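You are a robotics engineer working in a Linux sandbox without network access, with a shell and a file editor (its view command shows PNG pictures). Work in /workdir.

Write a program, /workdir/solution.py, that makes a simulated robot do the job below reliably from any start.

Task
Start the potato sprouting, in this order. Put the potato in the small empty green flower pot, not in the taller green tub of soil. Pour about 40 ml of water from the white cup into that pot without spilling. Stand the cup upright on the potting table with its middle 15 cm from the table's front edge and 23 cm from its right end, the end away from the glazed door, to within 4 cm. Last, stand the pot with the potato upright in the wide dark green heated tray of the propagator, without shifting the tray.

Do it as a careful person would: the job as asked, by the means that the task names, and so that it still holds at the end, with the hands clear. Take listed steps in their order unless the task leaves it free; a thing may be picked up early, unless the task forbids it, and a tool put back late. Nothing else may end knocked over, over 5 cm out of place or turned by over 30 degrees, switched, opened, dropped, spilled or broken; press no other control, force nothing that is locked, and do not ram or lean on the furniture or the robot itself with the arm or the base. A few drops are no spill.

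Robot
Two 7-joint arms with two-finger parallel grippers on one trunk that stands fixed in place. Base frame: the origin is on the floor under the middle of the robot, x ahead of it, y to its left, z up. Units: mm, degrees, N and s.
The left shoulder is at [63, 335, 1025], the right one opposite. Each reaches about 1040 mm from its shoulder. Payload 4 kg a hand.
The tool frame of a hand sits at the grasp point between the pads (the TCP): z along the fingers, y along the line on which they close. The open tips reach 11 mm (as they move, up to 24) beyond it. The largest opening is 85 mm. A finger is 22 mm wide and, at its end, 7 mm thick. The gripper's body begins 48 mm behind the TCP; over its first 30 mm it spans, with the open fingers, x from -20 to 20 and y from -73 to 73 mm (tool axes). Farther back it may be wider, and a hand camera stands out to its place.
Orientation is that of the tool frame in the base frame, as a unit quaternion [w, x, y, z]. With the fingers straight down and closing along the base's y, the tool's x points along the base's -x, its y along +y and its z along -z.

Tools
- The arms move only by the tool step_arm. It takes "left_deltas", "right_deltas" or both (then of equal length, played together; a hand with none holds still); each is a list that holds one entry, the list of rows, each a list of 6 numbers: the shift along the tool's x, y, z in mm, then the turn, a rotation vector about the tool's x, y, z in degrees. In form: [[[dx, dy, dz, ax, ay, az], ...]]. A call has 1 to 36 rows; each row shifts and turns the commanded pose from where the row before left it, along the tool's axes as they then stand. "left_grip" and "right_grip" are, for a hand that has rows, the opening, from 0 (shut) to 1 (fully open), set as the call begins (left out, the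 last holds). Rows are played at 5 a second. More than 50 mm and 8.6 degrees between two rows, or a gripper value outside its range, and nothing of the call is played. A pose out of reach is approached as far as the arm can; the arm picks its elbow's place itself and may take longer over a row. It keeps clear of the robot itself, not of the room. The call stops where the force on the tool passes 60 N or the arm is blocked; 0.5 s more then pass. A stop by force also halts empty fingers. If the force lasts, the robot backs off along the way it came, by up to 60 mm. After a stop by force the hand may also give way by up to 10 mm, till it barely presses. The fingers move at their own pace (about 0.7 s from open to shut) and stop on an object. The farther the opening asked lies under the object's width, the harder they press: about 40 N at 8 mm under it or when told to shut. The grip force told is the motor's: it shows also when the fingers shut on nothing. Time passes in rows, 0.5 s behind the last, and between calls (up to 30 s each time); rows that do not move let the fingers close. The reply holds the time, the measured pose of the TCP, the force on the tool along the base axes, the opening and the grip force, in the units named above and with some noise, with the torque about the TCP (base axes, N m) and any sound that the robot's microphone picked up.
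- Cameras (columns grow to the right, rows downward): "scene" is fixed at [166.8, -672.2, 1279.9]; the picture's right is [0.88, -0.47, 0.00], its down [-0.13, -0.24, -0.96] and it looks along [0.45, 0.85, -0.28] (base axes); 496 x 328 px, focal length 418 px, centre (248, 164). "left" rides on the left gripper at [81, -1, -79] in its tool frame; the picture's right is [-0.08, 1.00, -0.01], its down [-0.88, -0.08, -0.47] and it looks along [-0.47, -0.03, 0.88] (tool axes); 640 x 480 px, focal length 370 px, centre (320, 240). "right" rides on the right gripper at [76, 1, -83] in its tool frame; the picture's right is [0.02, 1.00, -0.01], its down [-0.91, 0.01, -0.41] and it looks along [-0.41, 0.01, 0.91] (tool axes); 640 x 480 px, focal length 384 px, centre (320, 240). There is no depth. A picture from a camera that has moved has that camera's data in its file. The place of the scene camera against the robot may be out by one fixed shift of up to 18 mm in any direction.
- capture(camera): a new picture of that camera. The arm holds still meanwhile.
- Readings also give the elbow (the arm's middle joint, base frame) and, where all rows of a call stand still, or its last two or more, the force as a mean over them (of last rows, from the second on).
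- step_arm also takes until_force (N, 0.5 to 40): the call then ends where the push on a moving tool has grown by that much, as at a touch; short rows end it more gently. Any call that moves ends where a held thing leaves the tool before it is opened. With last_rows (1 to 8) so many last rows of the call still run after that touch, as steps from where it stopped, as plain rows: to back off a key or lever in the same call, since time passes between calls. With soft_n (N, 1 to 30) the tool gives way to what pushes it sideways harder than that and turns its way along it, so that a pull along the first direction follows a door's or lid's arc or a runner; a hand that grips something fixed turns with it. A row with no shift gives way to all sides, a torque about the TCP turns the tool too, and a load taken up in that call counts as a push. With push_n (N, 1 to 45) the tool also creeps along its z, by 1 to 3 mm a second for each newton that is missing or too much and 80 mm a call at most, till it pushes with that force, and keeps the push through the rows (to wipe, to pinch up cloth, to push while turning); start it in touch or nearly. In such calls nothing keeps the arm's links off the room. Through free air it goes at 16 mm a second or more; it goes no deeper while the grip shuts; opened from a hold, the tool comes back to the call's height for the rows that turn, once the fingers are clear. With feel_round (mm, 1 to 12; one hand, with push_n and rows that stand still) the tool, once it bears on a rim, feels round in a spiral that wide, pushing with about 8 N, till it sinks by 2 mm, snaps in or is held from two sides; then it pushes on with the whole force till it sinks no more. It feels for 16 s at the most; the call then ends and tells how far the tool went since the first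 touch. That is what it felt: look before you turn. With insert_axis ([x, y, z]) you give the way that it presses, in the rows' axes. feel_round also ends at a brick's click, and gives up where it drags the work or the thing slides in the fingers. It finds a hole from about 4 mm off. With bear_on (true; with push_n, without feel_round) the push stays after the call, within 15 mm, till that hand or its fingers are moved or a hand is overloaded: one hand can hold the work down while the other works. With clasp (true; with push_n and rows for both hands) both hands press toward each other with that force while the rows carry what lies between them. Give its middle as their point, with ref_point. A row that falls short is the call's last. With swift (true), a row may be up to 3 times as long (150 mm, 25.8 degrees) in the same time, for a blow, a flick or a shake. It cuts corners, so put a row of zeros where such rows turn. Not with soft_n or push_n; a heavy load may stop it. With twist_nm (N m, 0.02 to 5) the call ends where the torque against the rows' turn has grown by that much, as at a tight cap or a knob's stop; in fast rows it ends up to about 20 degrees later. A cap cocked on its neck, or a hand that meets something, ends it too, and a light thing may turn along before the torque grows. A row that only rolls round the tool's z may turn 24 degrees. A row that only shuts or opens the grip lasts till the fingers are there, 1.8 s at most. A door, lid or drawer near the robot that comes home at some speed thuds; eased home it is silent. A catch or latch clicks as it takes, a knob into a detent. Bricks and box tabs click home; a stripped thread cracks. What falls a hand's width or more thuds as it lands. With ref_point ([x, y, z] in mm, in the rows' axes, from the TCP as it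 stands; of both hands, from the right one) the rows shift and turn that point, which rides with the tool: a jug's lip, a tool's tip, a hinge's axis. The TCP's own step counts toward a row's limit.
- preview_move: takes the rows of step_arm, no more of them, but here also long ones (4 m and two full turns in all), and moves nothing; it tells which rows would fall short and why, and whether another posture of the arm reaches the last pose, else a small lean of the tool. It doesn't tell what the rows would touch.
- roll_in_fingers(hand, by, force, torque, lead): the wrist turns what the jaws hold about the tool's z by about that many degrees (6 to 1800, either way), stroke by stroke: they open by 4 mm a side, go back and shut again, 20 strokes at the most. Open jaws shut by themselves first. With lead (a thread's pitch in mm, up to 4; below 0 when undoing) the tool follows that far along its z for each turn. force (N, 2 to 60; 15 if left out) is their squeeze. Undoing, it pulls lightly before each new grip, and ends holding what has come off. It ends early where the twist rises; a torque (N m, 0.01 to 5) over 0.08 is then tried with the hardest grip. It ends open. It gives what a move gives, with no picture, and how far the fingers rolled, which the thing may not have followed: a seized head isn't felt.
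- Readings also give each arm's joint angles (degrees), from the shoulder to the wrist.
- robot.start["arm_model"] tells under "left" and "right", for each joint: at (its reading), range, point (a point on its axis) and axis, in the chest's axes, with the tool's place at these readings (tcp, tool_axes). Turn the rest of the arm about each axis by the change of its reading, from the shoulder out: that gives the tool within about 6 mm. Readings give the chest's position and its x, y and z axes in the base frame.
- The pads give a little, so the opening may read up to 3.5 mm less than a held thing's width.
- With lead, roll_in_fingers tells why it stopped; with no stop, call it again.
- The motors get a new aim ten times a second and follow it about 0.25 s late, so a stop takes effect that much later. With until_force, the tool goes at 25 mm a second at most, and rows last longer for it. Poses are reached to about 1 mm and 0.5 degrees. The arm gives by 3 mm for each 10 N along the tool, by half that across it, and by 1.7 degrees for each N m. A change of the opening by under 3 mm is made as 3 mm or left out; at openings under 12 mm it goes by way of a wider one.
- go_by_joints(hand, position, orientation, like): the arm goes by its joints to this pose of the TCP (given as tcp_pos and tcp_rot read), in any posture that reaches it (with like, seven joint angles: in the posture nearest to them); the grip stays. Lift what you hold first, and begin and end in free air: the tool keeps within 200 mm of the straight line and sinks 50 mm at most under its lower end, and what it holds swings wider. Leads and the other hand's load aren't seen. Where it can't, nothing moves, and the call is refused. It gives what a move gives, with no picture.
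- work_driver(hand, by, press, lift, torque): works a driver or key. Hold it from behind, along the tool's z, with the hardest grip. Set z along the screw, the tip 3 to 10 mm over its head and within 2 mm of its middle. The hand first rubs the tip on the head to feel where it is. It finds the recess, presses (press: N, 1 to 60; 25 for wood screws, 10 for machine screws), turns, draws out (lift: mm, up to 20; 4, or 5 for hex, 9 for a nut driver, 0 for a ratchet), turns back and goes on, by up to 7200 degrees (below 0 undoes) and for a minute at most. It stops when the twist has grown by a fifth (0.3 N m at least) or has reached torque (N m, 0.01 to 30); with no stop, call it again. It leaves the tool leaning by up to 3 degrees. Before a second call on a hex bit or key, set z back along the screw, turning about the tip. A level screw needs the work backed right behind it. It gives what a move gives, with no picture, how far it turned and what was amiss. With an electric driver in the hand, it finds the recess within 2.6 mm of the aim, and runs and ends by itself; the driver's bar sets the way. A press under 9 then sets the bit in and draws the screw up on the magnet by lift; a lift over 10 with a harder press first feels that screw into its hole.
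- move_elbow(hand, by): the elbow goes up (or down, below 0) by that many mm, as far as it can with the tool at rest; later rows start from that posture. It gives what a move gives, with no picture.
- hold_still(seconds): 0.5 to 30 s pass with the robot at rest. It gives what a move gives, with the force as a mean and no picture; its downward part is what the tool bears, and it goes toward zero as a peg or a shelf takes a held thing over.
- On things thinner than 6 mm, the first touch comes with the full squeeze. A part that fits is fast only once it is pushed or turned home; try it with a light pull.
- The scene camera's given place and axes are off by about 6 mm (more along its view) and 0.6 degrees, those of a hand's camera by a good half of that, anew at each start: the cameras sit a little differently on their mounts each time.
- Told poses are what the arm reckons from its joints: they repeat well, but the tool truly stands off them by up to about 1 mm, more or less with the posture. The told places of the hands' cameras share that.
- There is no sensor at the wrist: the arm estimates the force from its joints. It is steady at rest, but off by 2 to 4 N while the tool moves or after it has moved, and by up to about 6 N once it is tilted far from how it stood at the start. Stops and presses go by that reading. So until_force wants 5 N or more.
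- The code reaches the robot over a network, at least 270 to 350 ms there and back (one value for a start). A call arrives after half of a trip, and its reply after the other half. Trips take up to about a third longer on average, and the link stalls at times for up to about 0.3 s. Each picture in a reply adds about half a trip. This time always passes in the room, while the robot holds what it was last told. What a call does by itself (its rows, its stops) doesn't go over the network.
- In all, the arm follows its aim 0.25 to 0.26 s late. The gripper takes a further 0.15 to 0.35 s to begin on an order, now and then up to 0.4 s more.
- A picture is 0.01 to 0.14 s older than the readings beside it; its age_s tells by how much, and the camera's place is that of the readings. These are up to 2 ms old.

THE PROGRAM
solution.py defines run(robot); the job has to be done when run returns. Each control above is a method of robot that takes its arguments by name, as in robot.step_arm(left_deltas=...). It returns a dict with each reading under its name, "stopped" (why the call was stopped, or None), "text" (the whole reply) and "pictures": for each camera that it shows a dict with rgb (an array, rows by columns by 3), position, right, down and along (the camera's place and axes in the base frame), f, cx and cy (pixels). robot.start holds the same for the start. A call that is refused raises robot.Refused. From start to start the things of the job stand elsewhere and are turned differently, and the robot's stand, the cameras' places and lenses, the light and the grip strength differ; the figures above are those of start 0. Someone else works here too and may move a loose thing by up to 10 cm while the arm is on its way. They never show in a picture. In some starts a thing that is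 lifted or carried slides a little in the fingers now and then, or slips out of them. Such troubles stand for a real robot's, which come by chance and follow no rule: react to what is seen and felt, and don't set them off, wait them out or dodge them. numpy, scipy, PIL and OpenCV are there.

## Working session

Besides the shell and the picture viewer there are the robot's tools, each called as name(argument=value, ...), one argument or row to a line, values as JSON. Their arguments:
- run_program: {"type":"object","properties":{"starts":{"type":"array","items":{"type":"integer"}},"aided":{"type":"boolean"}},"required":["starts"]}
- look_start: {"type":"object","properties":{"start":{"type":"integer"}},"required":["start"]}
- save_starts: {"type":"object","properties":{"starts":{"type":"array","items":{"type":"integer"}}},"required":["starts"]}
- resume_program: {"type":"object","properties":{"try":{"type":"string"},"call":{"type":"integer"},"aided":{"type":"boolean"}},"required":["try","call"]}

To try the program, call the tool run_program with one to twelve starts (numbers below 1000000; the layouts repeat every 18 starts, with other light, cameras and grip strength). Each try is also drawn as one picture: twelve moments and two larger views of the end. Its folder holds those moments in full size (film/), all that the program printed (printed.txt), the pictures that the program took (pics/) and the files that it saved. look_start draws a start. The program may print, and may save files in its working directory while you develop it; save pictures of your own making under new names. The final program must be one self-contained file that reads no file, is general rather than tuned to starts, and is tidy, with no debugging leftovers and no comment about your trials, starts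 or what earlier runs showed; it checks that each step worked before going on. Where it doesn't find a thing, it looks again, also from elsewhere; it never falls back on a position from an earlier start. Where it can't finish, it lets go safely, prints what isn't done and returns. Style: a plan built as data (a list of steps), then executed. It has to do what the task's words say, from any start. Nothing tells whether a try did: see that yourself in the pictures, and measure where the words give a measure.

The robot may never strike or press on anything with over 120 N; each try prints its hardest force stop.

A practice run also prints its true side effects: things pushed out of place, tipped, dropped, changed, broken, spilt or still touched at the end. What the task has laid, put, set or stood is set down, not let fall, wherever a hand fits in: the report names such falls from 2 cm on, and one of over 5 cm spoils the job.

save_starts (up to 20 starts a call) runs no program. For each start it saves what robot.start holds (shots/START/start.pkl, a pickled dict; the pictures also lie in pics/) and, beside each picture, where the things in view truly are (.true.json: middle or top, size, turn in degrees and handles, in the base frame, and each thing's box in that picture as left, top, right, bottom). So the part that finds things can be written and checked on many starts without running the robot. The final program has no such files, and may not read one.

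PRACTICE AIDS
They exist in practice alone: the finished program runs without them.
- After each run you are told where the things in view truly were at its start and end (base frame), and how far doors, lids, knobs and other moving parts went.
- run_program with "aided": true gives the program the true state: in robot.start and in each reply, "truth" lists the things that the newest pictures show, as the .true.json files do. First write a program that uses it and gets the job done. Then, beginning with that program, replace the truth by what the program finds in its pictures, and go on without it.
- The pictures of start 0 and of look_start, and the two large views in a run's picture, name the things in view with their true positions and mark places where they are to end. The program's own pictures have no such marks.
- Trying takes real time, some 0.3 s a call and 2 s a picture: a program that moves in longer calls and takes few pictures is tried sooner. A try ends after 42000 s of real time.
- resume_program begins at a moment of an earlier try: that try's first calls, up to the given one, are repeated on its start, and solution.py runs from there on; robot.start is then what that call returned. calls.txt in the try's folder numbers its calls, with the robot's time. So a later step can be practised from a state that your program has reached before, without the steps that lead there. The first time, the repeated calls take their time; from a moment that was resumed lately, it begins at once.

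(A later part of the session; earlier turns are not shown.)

View /tmp/m.png

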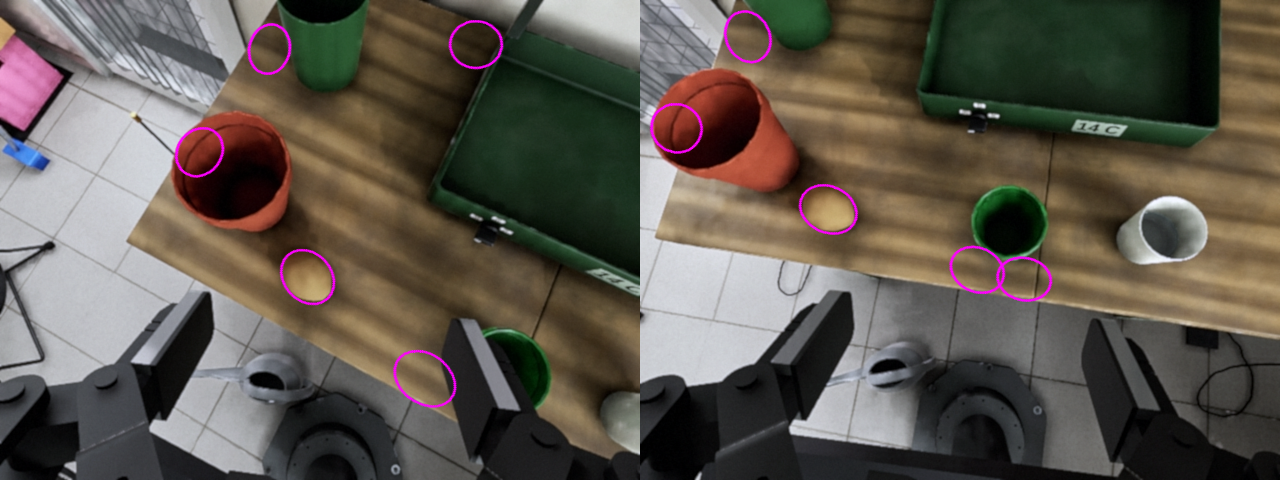

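```bash
cd /workdir; wc -l dev/*.py; cat dev/make.sh; cat dev/p1_vision.py
```

```text
   56 dev/base.py
   10 dev/calm.py
   63 dev/debug.py
   28 dev/e1.py
   63 dev/e2.py
   24 dev/e3.py
   12 dev/fall.py
   12 dev/grips.py
   14 dev/inhand.py
   12 dev/mont.py
   17 dev/moves.py
  521 dev/p1_vision.py
  133 dev/p2_arm.py
  589 dev/p3_job.py
    7 dev/pics.py
   12 dev/pourinfo.py
   48 dev/pourtest.py
   11 dev/raw.py
   11 dev/rem.py
    8 dev/show.py
   15 dev/slides.py
   10 dev/tr.py
   36 dev/util.py
   24 dev/vis0.py
   10 dev/watch.py
    8 dev/watch2.py
    5 dev/x1.py
   13 dev/x_head.py
 1772 total
#!/bin/sh
cd /workdir; cat dev/p1_vision.py dev/p2_arm.py dev/p3_job.py > solution.py
[ "$1" = final ] || cat dev/debug.py >> solution.py
python -c "import solution" && rm -rf __pycache__
"""Pot the potato, water it, put the cup aside and stand the pot in the propagator.

Lengths are in mm, angles in degrees and places in the base frame unless said otherwise.
"""
from contextlib import suppress
from dataclasses import dataclass, field, replace
from functools import lru_cache
from itertools import product

import cv2
import numpy as np
from scipy import ndimage
from scipy.optimize import brentq, least_squares, minimize
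from scipy.spatial import ConvexHull
from scipy.spatial.transform import Rotation

UP = np.array([0.0, 0.0, 1.0])


# ---------------------------------------------------------------- geometry

def turn(vector):
    """The matrix of a rotation vector."""
    return Rotation.from_rotvec(np.asarray(vector, float), degrees=True).as_matrix()


def turn_vector(matrix):
    return Rotation.from_matrix(matrix).as_rotvec(degrees=True)


def swing(direction, onto):
    """The least turn that takes one direction onto another."""
    return Rotation.align_vectors([onto], [direction])[0].as_matrix()


def towards(heading):
    return np.array([np.cos(np.radians(heading)), np.sin(np.radians(heading)), 0.0])


def heading_of(vector):
    return float(np.degrees(np.arctan2(vector[1], vector[0])))


def wrap(angle):
    return (angle + 180.0) % 360.0 - 180.0


def apart(a, b):
    """Distance in plan."""
    return float(np.linalg.norm((np.asarray(a) - b)[:2]))


@dataclass
class Pose:
    at: np.ndarray
    axes: np.ndarray = field(default_factory=lambda: np.eye(3))

    def __matmul__(self, other):
        return Pose(self.outer(other.at), self.axes @ other.axes)

    def inverse(self):
        return Pose(-self.at @ self.axes, self.axes.T)

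    def outer(self, points):
        """Points of this frame in the frame that holds it."""
        return np.asarray(points, float) @ self.axes.T + self.at

    def inner(self, points):
        return (np.asarray(points, float) - self.at) @ self.axes

    def shifted(self, by):
        return Pose(self.at + by, self.axes)

    @property
    def tilt(self):
        return float(np.degrees(np.arccos(np.clip(self.axes[2, 2], -1, 1))))


def ring(height, radius, count=48):
    angle = np.linspace(0, 2 * np.pi, count, endpoint=False)
    return np.stack([radius * np.cos(angle), radius * np.sin(angle), np.full(count, height)], -1)


def box_corners(low, high):
    return np.array(list(product(*zip(low, high))), float)


def finger_boxes(opening):
    """The two fingers as boxes (low corner, high corner) in the tool frame."""
    y = opening / 2
    tip = np.sqrt(57.0 ** 2 - (y - 5.2) ** 2) - 32.0
    finger = [((-11, y, tip - 38), (11, y + 7, tip)),
              ((-8, y, tip - 44), (8, y + 14, tip - 11)),
              ((-14, y, tip - 62), (14, y + 18, tip - 37)),
              ((-19, y - 4, tip - 100), (19, y + 31, tip - 45))]
    return finger + [((lo[0], -hi[1], lo[2]), (hi[0], -lo[1], hi[2])) for lo, hi in finger]


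def hand_pose(at, heading, lean):
    """The fingers lean from straight down toward the heading, with the camera on their upper side."""
    return Pose(np.array(at, float), turn(heading * UP) @ turn([0, -lean, 0]) @ np.diag([1.0, -1.0, -1.0]))


def hand_angles(pose):
    heading = heading_of(np.cross(UP, pose.axes[:, 1]))
    return heading, heading_of([-pose.axes[2, 2], pose.axes[:, 2] @ towards(heading)])


def backed(pose, by):
    return pose.shifted(-by * pose.axes[:, 2])


def subdivide(start, way, mm, degrees):
    """Poses along a way, no farther apart than this."""
    for goal in way:
        shift, spin = goal.at - start.at, turn_vector(start.axes.T @ goal.axes)
        count = int(np.ceil(max(np.linalg.norm(shift) / mm, np.linalg.norm(spin) / degrees) - 1e-6))
        for share in np.linspace(0, 1, count + 1)[1:]:
            yield Pose(start.at + share * shift, start.axes @ turn(share * spin))
        start = goal


# ---------------------------------------------------------------- pictures

class View:
    """A hand camera's picture, with the camera's place and colour cast corrected."""

    def __init__(self, picture, tool, opening, mount=None, gain=1.0):
        axes = np.column_stack([picture[k] for k in ("right", "down", "along")])
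        self.camera = Pose(np.array(picture["position"], float), axes) @ (mount or Pose(np.zeros(3)))
        self.tool = tool
        self.focal = picture["f"]
        self.centre = np.array([picture["cx"], picture["cy"]]) - 0.5
        self.rgb = (picture["rgb"] * gain).astype(np.float32)
        self.free = np.ones(self.rgb.shape[:2], np.float32)
        for box in finger_boxes(opening):
            self.cover(tool.outer(box_corners(*box)))

    def project(self, points):
        seen = self.camera.inner(points)
        return self.centre + self.focal * seen[..., :2] / np.maximum(seen[..., 2:], 1.0)

    def cover(self, points):
        """Leave out the part of the picture that a body with these corners hides."""
        hull = cv2.convexHull(self.project(points).round().astype(np.int32))
        cv2.fillConvexPoly(self.free, hull, 0)
        cv2.polylines(self.free, [hull], True, 0, 7)

    def shows(self, points):
        """The share of these points that is in plain sight."""
        return float(sample(self.free, self.project(points)).mean())

    def pixels_per_mm(self, point):
        return self.focal / max(self.camera.inner(point)[2], 30.0)

    def shade(self, colour, blur=0.8):
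        return cv2.GaussianBlur(colour(*cv2.split(self.rgb)).astype(np.float32), (0, 0), blur)


def sample(image, pixels):
    return ndimage.map_coordinates(image, [pixels[..., 1], pixels[..., 0]], order=1)


def climb(score, start, steps):
    """The point near the start at which a score is highest."""
    for _ in range(2):
        options = {"initial_simplex": np.vstack([start, start + np.diag(steps)]), "xatol": 0.01, "fatol": 0.01}
        start = minimize(lambda x: -score(x), start, method="Nelder-Mead", options=options).x
    return start


def pad_edges(inset):
    """Points along the edges of the pale sides of the open finger pads, in the tool frame."""
    inner, outer, back = 44.05 + inset, 49.25 - inset, -26.3 + inset
    edge = [(inner, z) for z in np.linspace(-24, 4, 10)] + [(outer, z) for z in np.linspace(-24, -2, 10)]
    edge += [(y, back) for y in np.linspace(45, 48.3, 6)]
    return np.array([(11.0, side * y, z) for side in (-1, 1) for y, z in edge])


def calibrate(view):
    """How a camera truly sits on its bracket, and its white balance, from the fingers it sees."""
    pale = view.shade(lambda r, g, b: np.minimum(np.minimum(r, g), b), 1.0)

    def pixels(inset, shift, roll):
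        seen = (view.camera.inner(view.tool.outer(pad_edges(inset))) - shift) @ turn(roll * UP)
        return view.project(view.camera.outer(seen))

    def contrast(gap, shift, roll):
        return sample(pale, pixels(gap, shift, roll)) - sample(pale, pixels(-gap, shift, roll))

    shifts = np.array(list(product(range(-10, 11), range(-10, 11), range(-18, 19))), float)
    best = np.r_[shifts[np.clip(contrast(1.0, shifts[:, None], 0.0), -30, 50).mean(1).argmax()], 0.0]
    best = climb(lambda x: contrast(0.3, x[:3], x[3]).mean(), best, [0.4] * 4)
    grey = np.array([np.median(sample(plane, pixels(2.0, best[:3], best[3]))) for plane in cv2.split(view.rgb)])
    return Pose(best[:3], turn(best[3] * UP)), np.array([0.965, 1.0, 1.04]) * grey.mean() / grey


# ---------------------------------------------------------------- things

class Kind:
    """The shape and colour of a sort of thing; its frame has the origin on the table under it.

    colour is a function of red, green and blue that is higher on the thing than round it, by about
    contrast. hue gives the ranges of log(red / green) and log(green / blue) on it. yaws are the turns
    to try when searching, and slack is how far its true outline may lie from that of the points.
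    """

    def __init__(self, name, points, colour=None, contrast=20.0, hue=None, yaws=(0,), slack=1.5):
        self.name, self.points, self.colour, self.contrast = name, points, colour, contrast
        self.hue, self.yaws, self.slack = hue, yaws, slack
        self.faces = np.unique(ConvexHull(points).equations.round(4), axis=0)


@dataclass
class Thing:
    kind: Kind
    pose: Pose
    size: float = 1.0
    match: float = 0.0

    @property
    def at(self):
        return self.pose.at

    @property
    def points(self):
        return self.pose.outer(self.kind.points * self.size)

    @property
    def height(self):
        return self.kind.points[:, 2].max() * self.size

    @property
    def radius(self):
        return np.hypot(*self.kind.points[:, :2].T).max() * self.size

    def on_axis(self, share):
        """The point at this share of its height."""
        return self.pose.outer(share * self.height * UP)

    def gap(self, points):
        """How far the nearest of these points is outside the thing, at least."""
        inner, faces = self.pose.inner(points) / self.size, self.kind.faces
        return float((inner @ faces[:, :3].T + faces[:, 3]).max(1).min() * self.size)


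def lathe(*profile, count=48):
    return np.vstack([ring(height, radius, count) for height, radius in profile])


def green(r, g, b):
    return 145 * np.log((g + 80) / (r + 80))


def dark_green(r, g, b):
    return 100 * np.clip(np.log((g + 10) / (r + 10)), 0, 0.25)


def white(r, g, b):
    return np.minimum(r, b) - 0.5 * np.maximum(r, g)


def yellow(r, g, b):
    return 140 * np.log((np.minimum(r, g) + 35) / (b + 35))


def red(r, g, b):
    return r - 1.3 * g


def brown(r, g, b):
    return np.clip((np.log((r + 10) / (b + 10)) - 0.1) / 0.2, 0, 1)


BALL = lathe(*[(1 - np.cos(a), np.sin(a)) for a in np.linspace(0.1, np.pi - 0.1, 11)], count=24)
# The tray's back wall is higher than the others, which from the front looks like a deeper tray.
BASIN = np.vstack([ring(0, 8, 16) + corner for corner in box_corners((-98, -172, 0), (123, 172, 49))])

POTATO = Kind("potato", BALL * [32.5, 26, 24], yellow, 20, ((-0.05, 0.4), (0.2, 1.3)), (0, 45, 90, 135), 2.5)
POT = Kind("pot", lathe((0, 27.2), (30, 32.6), (58, 37.8), (72, 39.7)), green, 30, ((-3, -0.4), (0.3, 2)))
CUP = Kind("cup", lathe((0, 25), (1, 26.8), (3, 27.8), (36, 30.7), (70.3, 33.9)), white, 40,
           ((-0.15, 0.12), (-0.2, 0.15)))
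TRAY = Kind("tray", BASIN, dark_green, 20, ((-1.2, -0.2), (0.05, 0.8)), range(-15, 16, 3), 4.0)
CLAY_POT = Kind("clay pot", lathe((0, 41), (87, 57), (108, 60)), red, 25, ((0.4, 2), (0, 1.5)), slack=2.5)
TUB = Kind("tub", lathe((0, 44), (120, 52)), green, 30, ((-3, -0.3), (0.2, 2)), slack=2.5)

# Parts of the propagator to keep clear of, in the frame of its tray.
FITTINGS = (Kind("front wall", box_corners((-107, -181, 0), (-100, 181, 49))),
            Kind("back wall", box_corners((100, -181, 0), (107, 181, 75))),
            Kind("left wall", box_corners((-107, 174, 0), (107, 181, 49))),
            Kind("right wall", box_corners((-107, -181, 0), (107, -174, 49))),
            Kind("dial", box_corners((-135, 83, 0), (-100, 117, 42))),
            Kind("grow light", box_corners((-55, -185, 315), (135, 185, 360))))


@lru_cache
def hand_parts(opening):
    """The fingers, palm, camera and wrist as bodies with points all over them, in the tool frame."""
    boxes = finger_boxes(opening) + [((-20, -40, -78), (20, 40, -48)), ((30, -30, -125), (108, 30, -62))]
    shapes = [np.array(list(product(*np.linspace(low, high, 4).T))) for low, high in boxes]
    shapes.append(lathe(*[(z, 46) for z in range(-80, -360, -25)], count=16))
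    return [Kind("hand", points) for points in shapes]


def hand_points(opening):
    return np.vstack([part.points for part in hand_parts(round(opening))])


def outline(view, thing, count=90):
    """Even samples round a thing's outline: weights over its points, and outward normals in the picture."""
    pixels = view.project(thing.points)
    first = cv2.convexHull(pixels.astype(np.float32), returnPoints=False).ravel()
    second = np.roll(first, -1)
    sides = pixels[second] - pixels[first]
    lengths = np.linalg.norm(sides, axis=1) + 1e-9
    ends = np.cumsum(lengths)
    along = (np.arange(count) + 0.5) * ends[-1] / count
    side = np.searchsorted(ends, along)
    share = (ends[side] - along) / lengths[side]
    weights = np.zeros((count, len(pixels)))
    weights[np.arange(count), first[side]] = share
    weights[np.arange(count), second[side]] += 1 - share
    return weights, sides[side][:, ::-1] * [1, -1] / lengths[side, None]


def edges_near(view, shade, thing, reach):
    """Where the thing's colour ends within reach of its outline, for the part that is in plain sight."""
    weights, normals = outline(view, thing)
    pixels = view.project(weights @ thing.points)
    span = max(2.5, reach * view.pixels_per_mm(thing.points.mean(0)))
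    offsets = np.arange(-span, span + 0.01, 0.25)
    lines = pixels[:, None] + offsets[:, None] * normals[:, None]
    inside, outside = lines - normals[:, None], lines + normals[:, None]
    clear = np.minimum(sample(view.free, inside), sample(view.free, outside)) > 0.99
    fall = (sample(shade, inside) - sample(shade, outside)) * clear
    best = (fall * (1 - 0.4 * (offsets / span) ** 2)).argmax(1)
    rows = np.arange(len(best))
    in_sight = clear[:, len(offsets) // 2]
    strong = in_sight & (fall[rows, best] > 3.0)
    return weights[strong], normals[strong], lines[rows, best][strong], in_sight


def fit(thing, views, leeway, reaches=(14, 8, 4, 2)):
    """Move a thing until its outline lies on the edges in the views.

    leeway tells how far each of x, y, z, the turns about them and the size may be from the guess.
    The result's match is the share of the outline in sight that lies on an edge.
    """
    leeway, slack = np.array(leeway, float), thing.kind.slack
    loose = leeway > 0
    shades = [view.shade(thing.kind.colour) for view in views]

    def moved(amounts):
        change = np.zeros(7)
        change[loose] = amounts * leeway[loose]
        pose = Pose(thing.at + change[:3], turn(change[3:6]) @ thing.pose.axes)
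        return Thing(thing.kind, pose, thing.size + change[6])

    def misses(amounts, found):
        points = moved(amounts).points
        return [((view.project(weights @ points) - pixels) * normals).sum(1) / view.pixels_per_mm(points.mean(0))
                for view, (weights, normals, pixels, _) in zip(views, found)]

    amounts = np.zeros(loose.sum())
    for reach in np.maximum(reaches, 1.5 * slack):
        found = [edges_near(view, shade, moved(amounts), reach) for view, shade in zip(views, shades)]
        amounts = least_squares(lambda a: np.concatenate(misses(a, found) + [np.tile(a / 4, 16)]), amounts,
                                loss="cauchy", f_scale=reach / 4, max_nfev=12).x
    found = [edges_near(view, shade, moved(amounts), 4 * slack) for view, shade in zip(views, shades)]
    shares = [(np.abs(miss) < slack).sum() / max(in_sight.sum(), 0.4 * len(in_sight))
              for miss, (*_, in_sight) in zip(misses(amounts, found), found)]
    return replace(moved(amounts), match=float(min(shares)))


def square_grid(half, pitch):
    steps = np.arange(-(half // pitch), half // pitch + 1) * pitch
    return np.array([(x, y, 0.0) for x, y in product(steps, steps)])


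def guesses(view, kind, near, within, count=4):
    """The poses near a point on the table at which the view looks most like this kind of thing."""
    shade = np.where(view.free > 0, view.shade(kind.colour, 1.5), np.nan)
    shade[[0, -1]] = shade[:, [0, -1]] = np.nan
    band = 3 + np.ptp(kind.points[:, 0]) // 40
    offsets, found = square_grid(40, band), []

    def shade_at(pixels):
        pixels = np.clip(pixels + 0.5, 0, np.array(shade.shape[::-1]) - 1).astype(int)
        return shade[pixels[..., 1], pixels[..., 0]]

    for cell, yaw in product(square_grid(within + 39, 80), kind.yaws):
        thing = Thing(kind, Pose(near + cell, turn(yaw * UP)))
        if view.shows(thing.on_axis(0.5) + offsets) == 0:
            continue
        weights, normals = outline(view, thing, 32)
        pixels = view.project(weights @ thing.points + offsets[:, None])
        step = normals * band * view.pixels_per_mm(thing.on_axis(0.5))
        falls = np.tanh((shade_at(pixels - step) - shade_at(pixels + step)) / kind.contrast)
        scores = np.nansum(falls, 1) / np.maximum(np.isfinite(falls).sum(1), 20)
        found.append((scores.max(), thing.pose.shifted(offsets[scores.argmax()])))
    poses = []
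    for score, pose in sorted(found, key=lambda pair: -pair[0]):
        if score > 0.3 and len(poses) < count and all(apart(pose.at, other.at) > 25 for other in poses):
            poses.append(pose)
    return poses


def stands_out(view, thing):
    """By how much a thing differs from its surroundings; zero if it is out of sight or its hue is wrong."""
    weights, normals = outline(view, thing)
    pixels = view.project(weights @ thing.points)
    step = normals * max(2.0, 1.5 * thing.kind.slack * view.pixels_per_mm(thing.points.mean(0)))
    clear = np.minimum(sample(view.free, pixels - step), sample(view.free, pixels + step)) > 0.99
    if clear.mean() < 0.3:
        return 0.0
    inside, outside = (np.array([sample(plane, (pixels + side * step)[clear]) for plane in cv2.split(view.rgb)])
                       for side in (-1, 1))
    hues = np.median(-np.diff(np.log(inside + 2), axis=0), axis=1)
    if not all(low < hue < high for hue, (low, high) in zip(hues, thing.kind.hue)):
        return 0.0
    return float(np.quantile(thing.kind.colour(*inside) - thing.kind.colour(*outside), 0.25))


def likeness(view, thing, lenient=False):
    """Above zero if the view bears the thing out; the higher, the better."""
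    least_match, least_contrast = (0.55, 0.25) if lenient else (0.65, 0.4)
    contrast = stands_out(view, thing) / thing.kind.contrast
    plausible = thing.match > least_match and contrast > least_contrast and abs(thing.size - 1) < 0.15
    return (thing.match + 0.3 * min(contrast, 2.0)) * plausible


def best_of(view, kind, poses, lenient=False):
    """The upright thing of this kind that the view shows at about one of these poses, or None."""
    leeway = [30, 30, 0, 0, 0, 60 * (len(kind.yaws) > 1), 0.03]
    things = [fit(Thing(kind, pose), [view], leeway) for pose in poses]
    best = max(things, key=lambda thing: likeness(view, thing, lenient), default=None)
    return best if best and likeness(view, best, lenient) > 0 else None


def holds_potato(view, pot):
    """Whether a view down into the pot shows something brown in it."""
    disc = np.vstack([ring(45, radius, 4 * radius) for radius in range(2, 24, 2)])
    r, g, b = (sample(plane, view.project(pot.pose.outer(disc))) for plane in cv2.split(view.rgb))
    return ((r > 0.9 * g) & (r > 1.2 * b + 4)).mean() > 0.2


def table_corner(view, height):
    """The table's front right corner, with x toward the back and y along the front edge, or None."""
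    shade, steps, best = view.shade(brown, 1.2), np.arange(-300, 301, 2.0), (0.0, None)
    grid = square_grid(300, 2).reshape(len(steps), len(steps), 3)
    for yaw in np.arange(-15, 15.1, 0.5):
        frame = Pose(np.r_[view.camera.at[:2], height], turn(yaw * UP))
        pixels = view.project(frame.outer(grid))
        plan = np.where(sample(view.free, pixels) > 0.99, sample(shade, pixels), np.nan)
        front, end = (np.nansum(np.gradient(plan, axis=axis), 1 - axis) for axis in (0, 1))
        i, j = front.argmax(), end.argmax()
        if min(front[i], end[j]) > 8 and front[i] + end[j] > best[0] and np.nanmean(plan[i:i + 100, j:j + 100]) > 0.7:
            best = front[i] + end[j], frame @ Pose(np.array([steps[i], steps[j], 0.0]))
    return best[1]


# ---------------------------------------------------------------- water

CUP_FLOOR, CUP_RIM = 3.2, 70.3


def bore(height):
    """The inner radius of a cup of size 1."""
    return 25.8 + 7.2 * (height - CUP_FLOOR) / (CUP_RIM - CUP_FLOOR)


def water_below(level, tilt=0.0):
    """The ml in a cup of size 1 whose axis meets the water's surface at this height."""
    height = np.linspace(CUP_FLOOR, CUP_RIM, 800)
    dry = np.clip((height - level) / (bore(height) * np.tan(np.radians(tilt)) + 1e-6), -1, 1)
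    area = bore(height) ** 2 * (np.arccos(dry) - dry * np.sqrt(1 - dry ** 2))
    return area.mean() * (CUP_RIM - CUP_FLOOR) / 1000


def tilt_that_leaves(ml, cup):
    def excess(tilt):
        return water_below(CUP_RIM - bore(CUP_RIM) * np.tan(np.radians(tilt)), tilt) * cup.size ** 3 - ml

    return brentq(excess, 0, 85) if ml > 1 else 86.0


def gauge(view, cup):
    """The ml in a cup that is seen from above, and the cup with its axis set through the water's middle.

    The water shows as a disc that is bluer than the cup's wall; it looks larger the higher it stands.
    """
    blue = view.shade(lambda r, g, b: np.log((b + 10) / (r + 10)), 1.0)
    light = view.shade(lambda r, g, b: np.log(r + g + b + 30), 0.7)
    circle, mouth = ring(0, cup.size, 60), cup.on_axis(1)

    def middle(disc):
        return cup.pose.outer(disc * UP * cup.size) + disc * [1, 1, 0]

    def steps(shade, disc, gap):
        inside, outside = (view.project(middle(disc) + circle * (bore(disc[..., 2:]) + by)) for by in (-gap, gap))
        return (sample(shade, inside) - sample(shade, outside)) * sample(view.free, outside)

    def edge(disc):
        return np.tanh(10 * steps(blue, disc, 0.6)).mean() + np.tanh(3 * np.abs(steps(light, disc, 0.3))).mean()

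    discs = np.vstack([square_grid(8, 1.0) + level * UP for level in range(4, 56, 2)])
    disc = discs[np.tanh(10 * steps(blue, discs[:, None], 1.0)).mean(1).argmax()]
    disc = climb(edge, disc, [0.5, 0.5, 1.5])
    if np.median(steps(blue, disc, 1.0)) < 0.04:
        return 0.0, cup
    axes = swing(cup.pose.axes[:, 2], mouth - middle(disc)) @ cup.pose.axes
    return water_below(disc[2]) * cup.size ** 3, replace(cup, pose=Pose(mouth - cup.height * axes[:, 2], axes))


def stirring(before, after, vessel):
    """The share of a vessel's mouth in which two views from one place differ by more than their exposure."""
    mouth = np.zeros(after.free.shape, np.uint8)
    rim = after.project(vessel.pose.outer(ring(vessel.height, 0.9 * vessel.radius)))
    cv2.fillConvexPoly(mouth, rim.round().astype(np.int32), 1)
    first, second = (view.shade(lambda r, g, b: (r + g + b) / 3, 1.5)[mouth > 0] for view in (before, after))
    return float((np.abs(second - np.polynomial.Polynomial.fit(first, second, 2)(first)) > 5).mean())
```

```bash
cd /workdir; cat dev/p2_arm.py
```

```text
# ---------------------------------------------------------------- arms

FULLY_OPEN = 85.0


class Setback(Exception):
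    """A step did not work as it should."""


class Arm:
    """One arm with its gripper and camera. load is the thing it carries, in the tool frame."""

    def __init__(self, robot, side, readings):
        self.robot, self.side, self.readings = robot, side, readings
        self.outward = 1 if side == "left" else -1
        self.shoulder = np.array([63.0, 335.0 * self.outward, 1025.0])
        self.aim, self.load, self.other = self.pose, None, None
        self.mount, self.gain = calibrate(View(robot.start["pictures"][side], self.pose, self.opening))

    def reading(self, name):
        return self.readings[f"{self.side}_{name}"]

    @property
    def pose(self):
        axes = Rotation.from_quat(np.roll(self.reading("tcp_rot"), -1)).as_matrix()
        return Pose(np.array(self.reading("tcp_pos"), float), axes)

    @property
    def opening(self):
        return min(self.reading("gripper_width"), FULLY_OPEN)

    @property
    def squeezing(self):
        return self.reading("gripper_force") > 6 and self.opening > 30

    def carried(self, pose=None):
        """The load in the base frame, with the hand where it is or at this pose."""
        return replace(self.load, pose=(pose or self.pose) @ self.load.pose)

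    def bodies(self):
        """The hand and its load as things in the base frame."""
        hand = [Thing(part, self.pose) for part in hand_parts(round(self.opening))]
        return hand + [self.carried()] if self.load else hand

    def hold(self, thing):
        """Note that this thing, as it now stands in the base frame, rides with the hand."""
        self.load = replace(thing, pose=self.pose.inverse() @ thing.pose)

    def call(self, control, **arguments):
        try:
            reply = getattr(self.robot, control)(**arguments)
        except self.robot.Refused as refusal:
            raise Setback(f"{control} was refused: {refusal}") from refusal
        self.readings.update(reply)
        return reply

    def view(self):
        picture = self.call("capture", camera=self.side)["pictures"][self.side]
        return View(picture, self.pose, self.opening, self.mount, self.gain)

    def rows(self, poses):
        steps = [before.inverse() @ after for before, after in zip([self.aim] + poses, poses)]
        return {f"{self.side}_deltas": [[np.r_[step.at, turn_vector(step.axes)].tolist() for step in steps]]}

    def play(self, way, mm, degrees, **options):
        """Follow a way in rows of this length; tells why it stopped early, or None."""
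        poses, stopped = list(subdivide(self.aim, way, mm, degrees)), None
        while poses and not stopped:
            part, poses = poses[:36], poses[36:]
            stopped = self.call("step_arm", **self.rows(part), **options)["stopped"]
            miss = self.pose.inverse() @ part[-1]
            if not stopped and (np.linalg.norm(miss.at) > 8 or np.linalg.norm(turn_vector(miss.axes)) > 4):
                stopped = "it fell short"
            self.aim = self.pose if stopped else part[-1]
            if self.load and not self.squeezing:
                name, self.load = self.load.kind.name, None
                raise Setback(f"the {name} slipped out of the fingers")
        return stopped

    def move(self, *way, mm=12.0, degrees=4.0):
        stopped = self.play(way, mm, degrees)
        if stopped:
            raise Setback(f"the {self.side} arm did not arrive: {stopped}")

    def lower_onto(self, pose):
        """Go down until something bears the load, which is expected at this pose."""
        for _ in range(3):
            before = self.pose.at[2]
            touched = self.play([pose.shifted(-8 * UP)], 1.5, 2.0, until_force=5)
            if not touched or self.pose.at[2] < pose.at[2] + 4 or self.pose.at[2] > before - 1:
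                return

    def grip(self, opening):
        order = {f"{self.side}_grip": float(np.clip(opening / FULLY_OPEN, 0, 1))}
        self.call("step_arm", **self.rows([self.aim] * 5), **order)

    def can_follow(self, way):
        poses = list(subdivide(self.aim, way, 150, 40))
        return not poses or "every row is in reach" in self.call("preview_move", **self.rows(poses))["text"]

    def bearing(self, pose):
        """The direction of a pose from the shoulder, and the hand's heading against that."""
        direction = heading_of(pose.at - self.shoulder)
        return direction, wrap(hand_angles(pose)[0] - direction)

    def strain(self, pose):
        """How awkward a pose is with the elbow up; under 1 is easy."""
        wrist = backed(pose, 310).at - self.shoulder
        reach = np.linalg.norm(wrist)
        dip = np.degrees(np.arccos(np.clip((314 ** 2 + reach ** 2 - 421 ** 2) / (628 * reach), -1, 1)))
        forearm = turn(dip * towards(heading_of(wrist) + 90)) @ wrist / reach
        bend = np.degrees(np.arccos(forearm @ pose.axes[:, 2]))
        twist = wrap(hand_angles(pose)[0] - heading_of(wrist))
        return ((reach - 500) / 190) ** 6 + (bend / 100) ** 8 + (twist / 130) ** 4

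    def halfway(self, start, goal):
        """The pose between two others that turns the wrist the way round on which it has room."""
        heading = (sum(self.bearing(start)) + sum(self.bearing(goal))) / 2
        return hand_pose((start.at + goal.at) / 2, heading, (hand_angles(start)[1] + hand_angles(goal)[1]) / 2)

    def raise_elbow(self):
        if self.reading("elbow")[2] < self.shoulder[2] + 200:
            self.call("move_elbow", hand=self.side, by=250)

    def unwind(self):
        """Take the twist out of the upper arm, with the hand staying where it is."""
        swivel, pitch, twist, *others = self.reading("joint angles")
        like = [wrap(swivel - twist), float(pitch * np.cos(np.radians(twist))), 0.0, *others]
        self.call("go_by_joints", hand=self.side, position=self.reading("tcp_pos"),
                  orientation=self.reading("tcp_rot"), like=like)
        self.aim = self.pose
```

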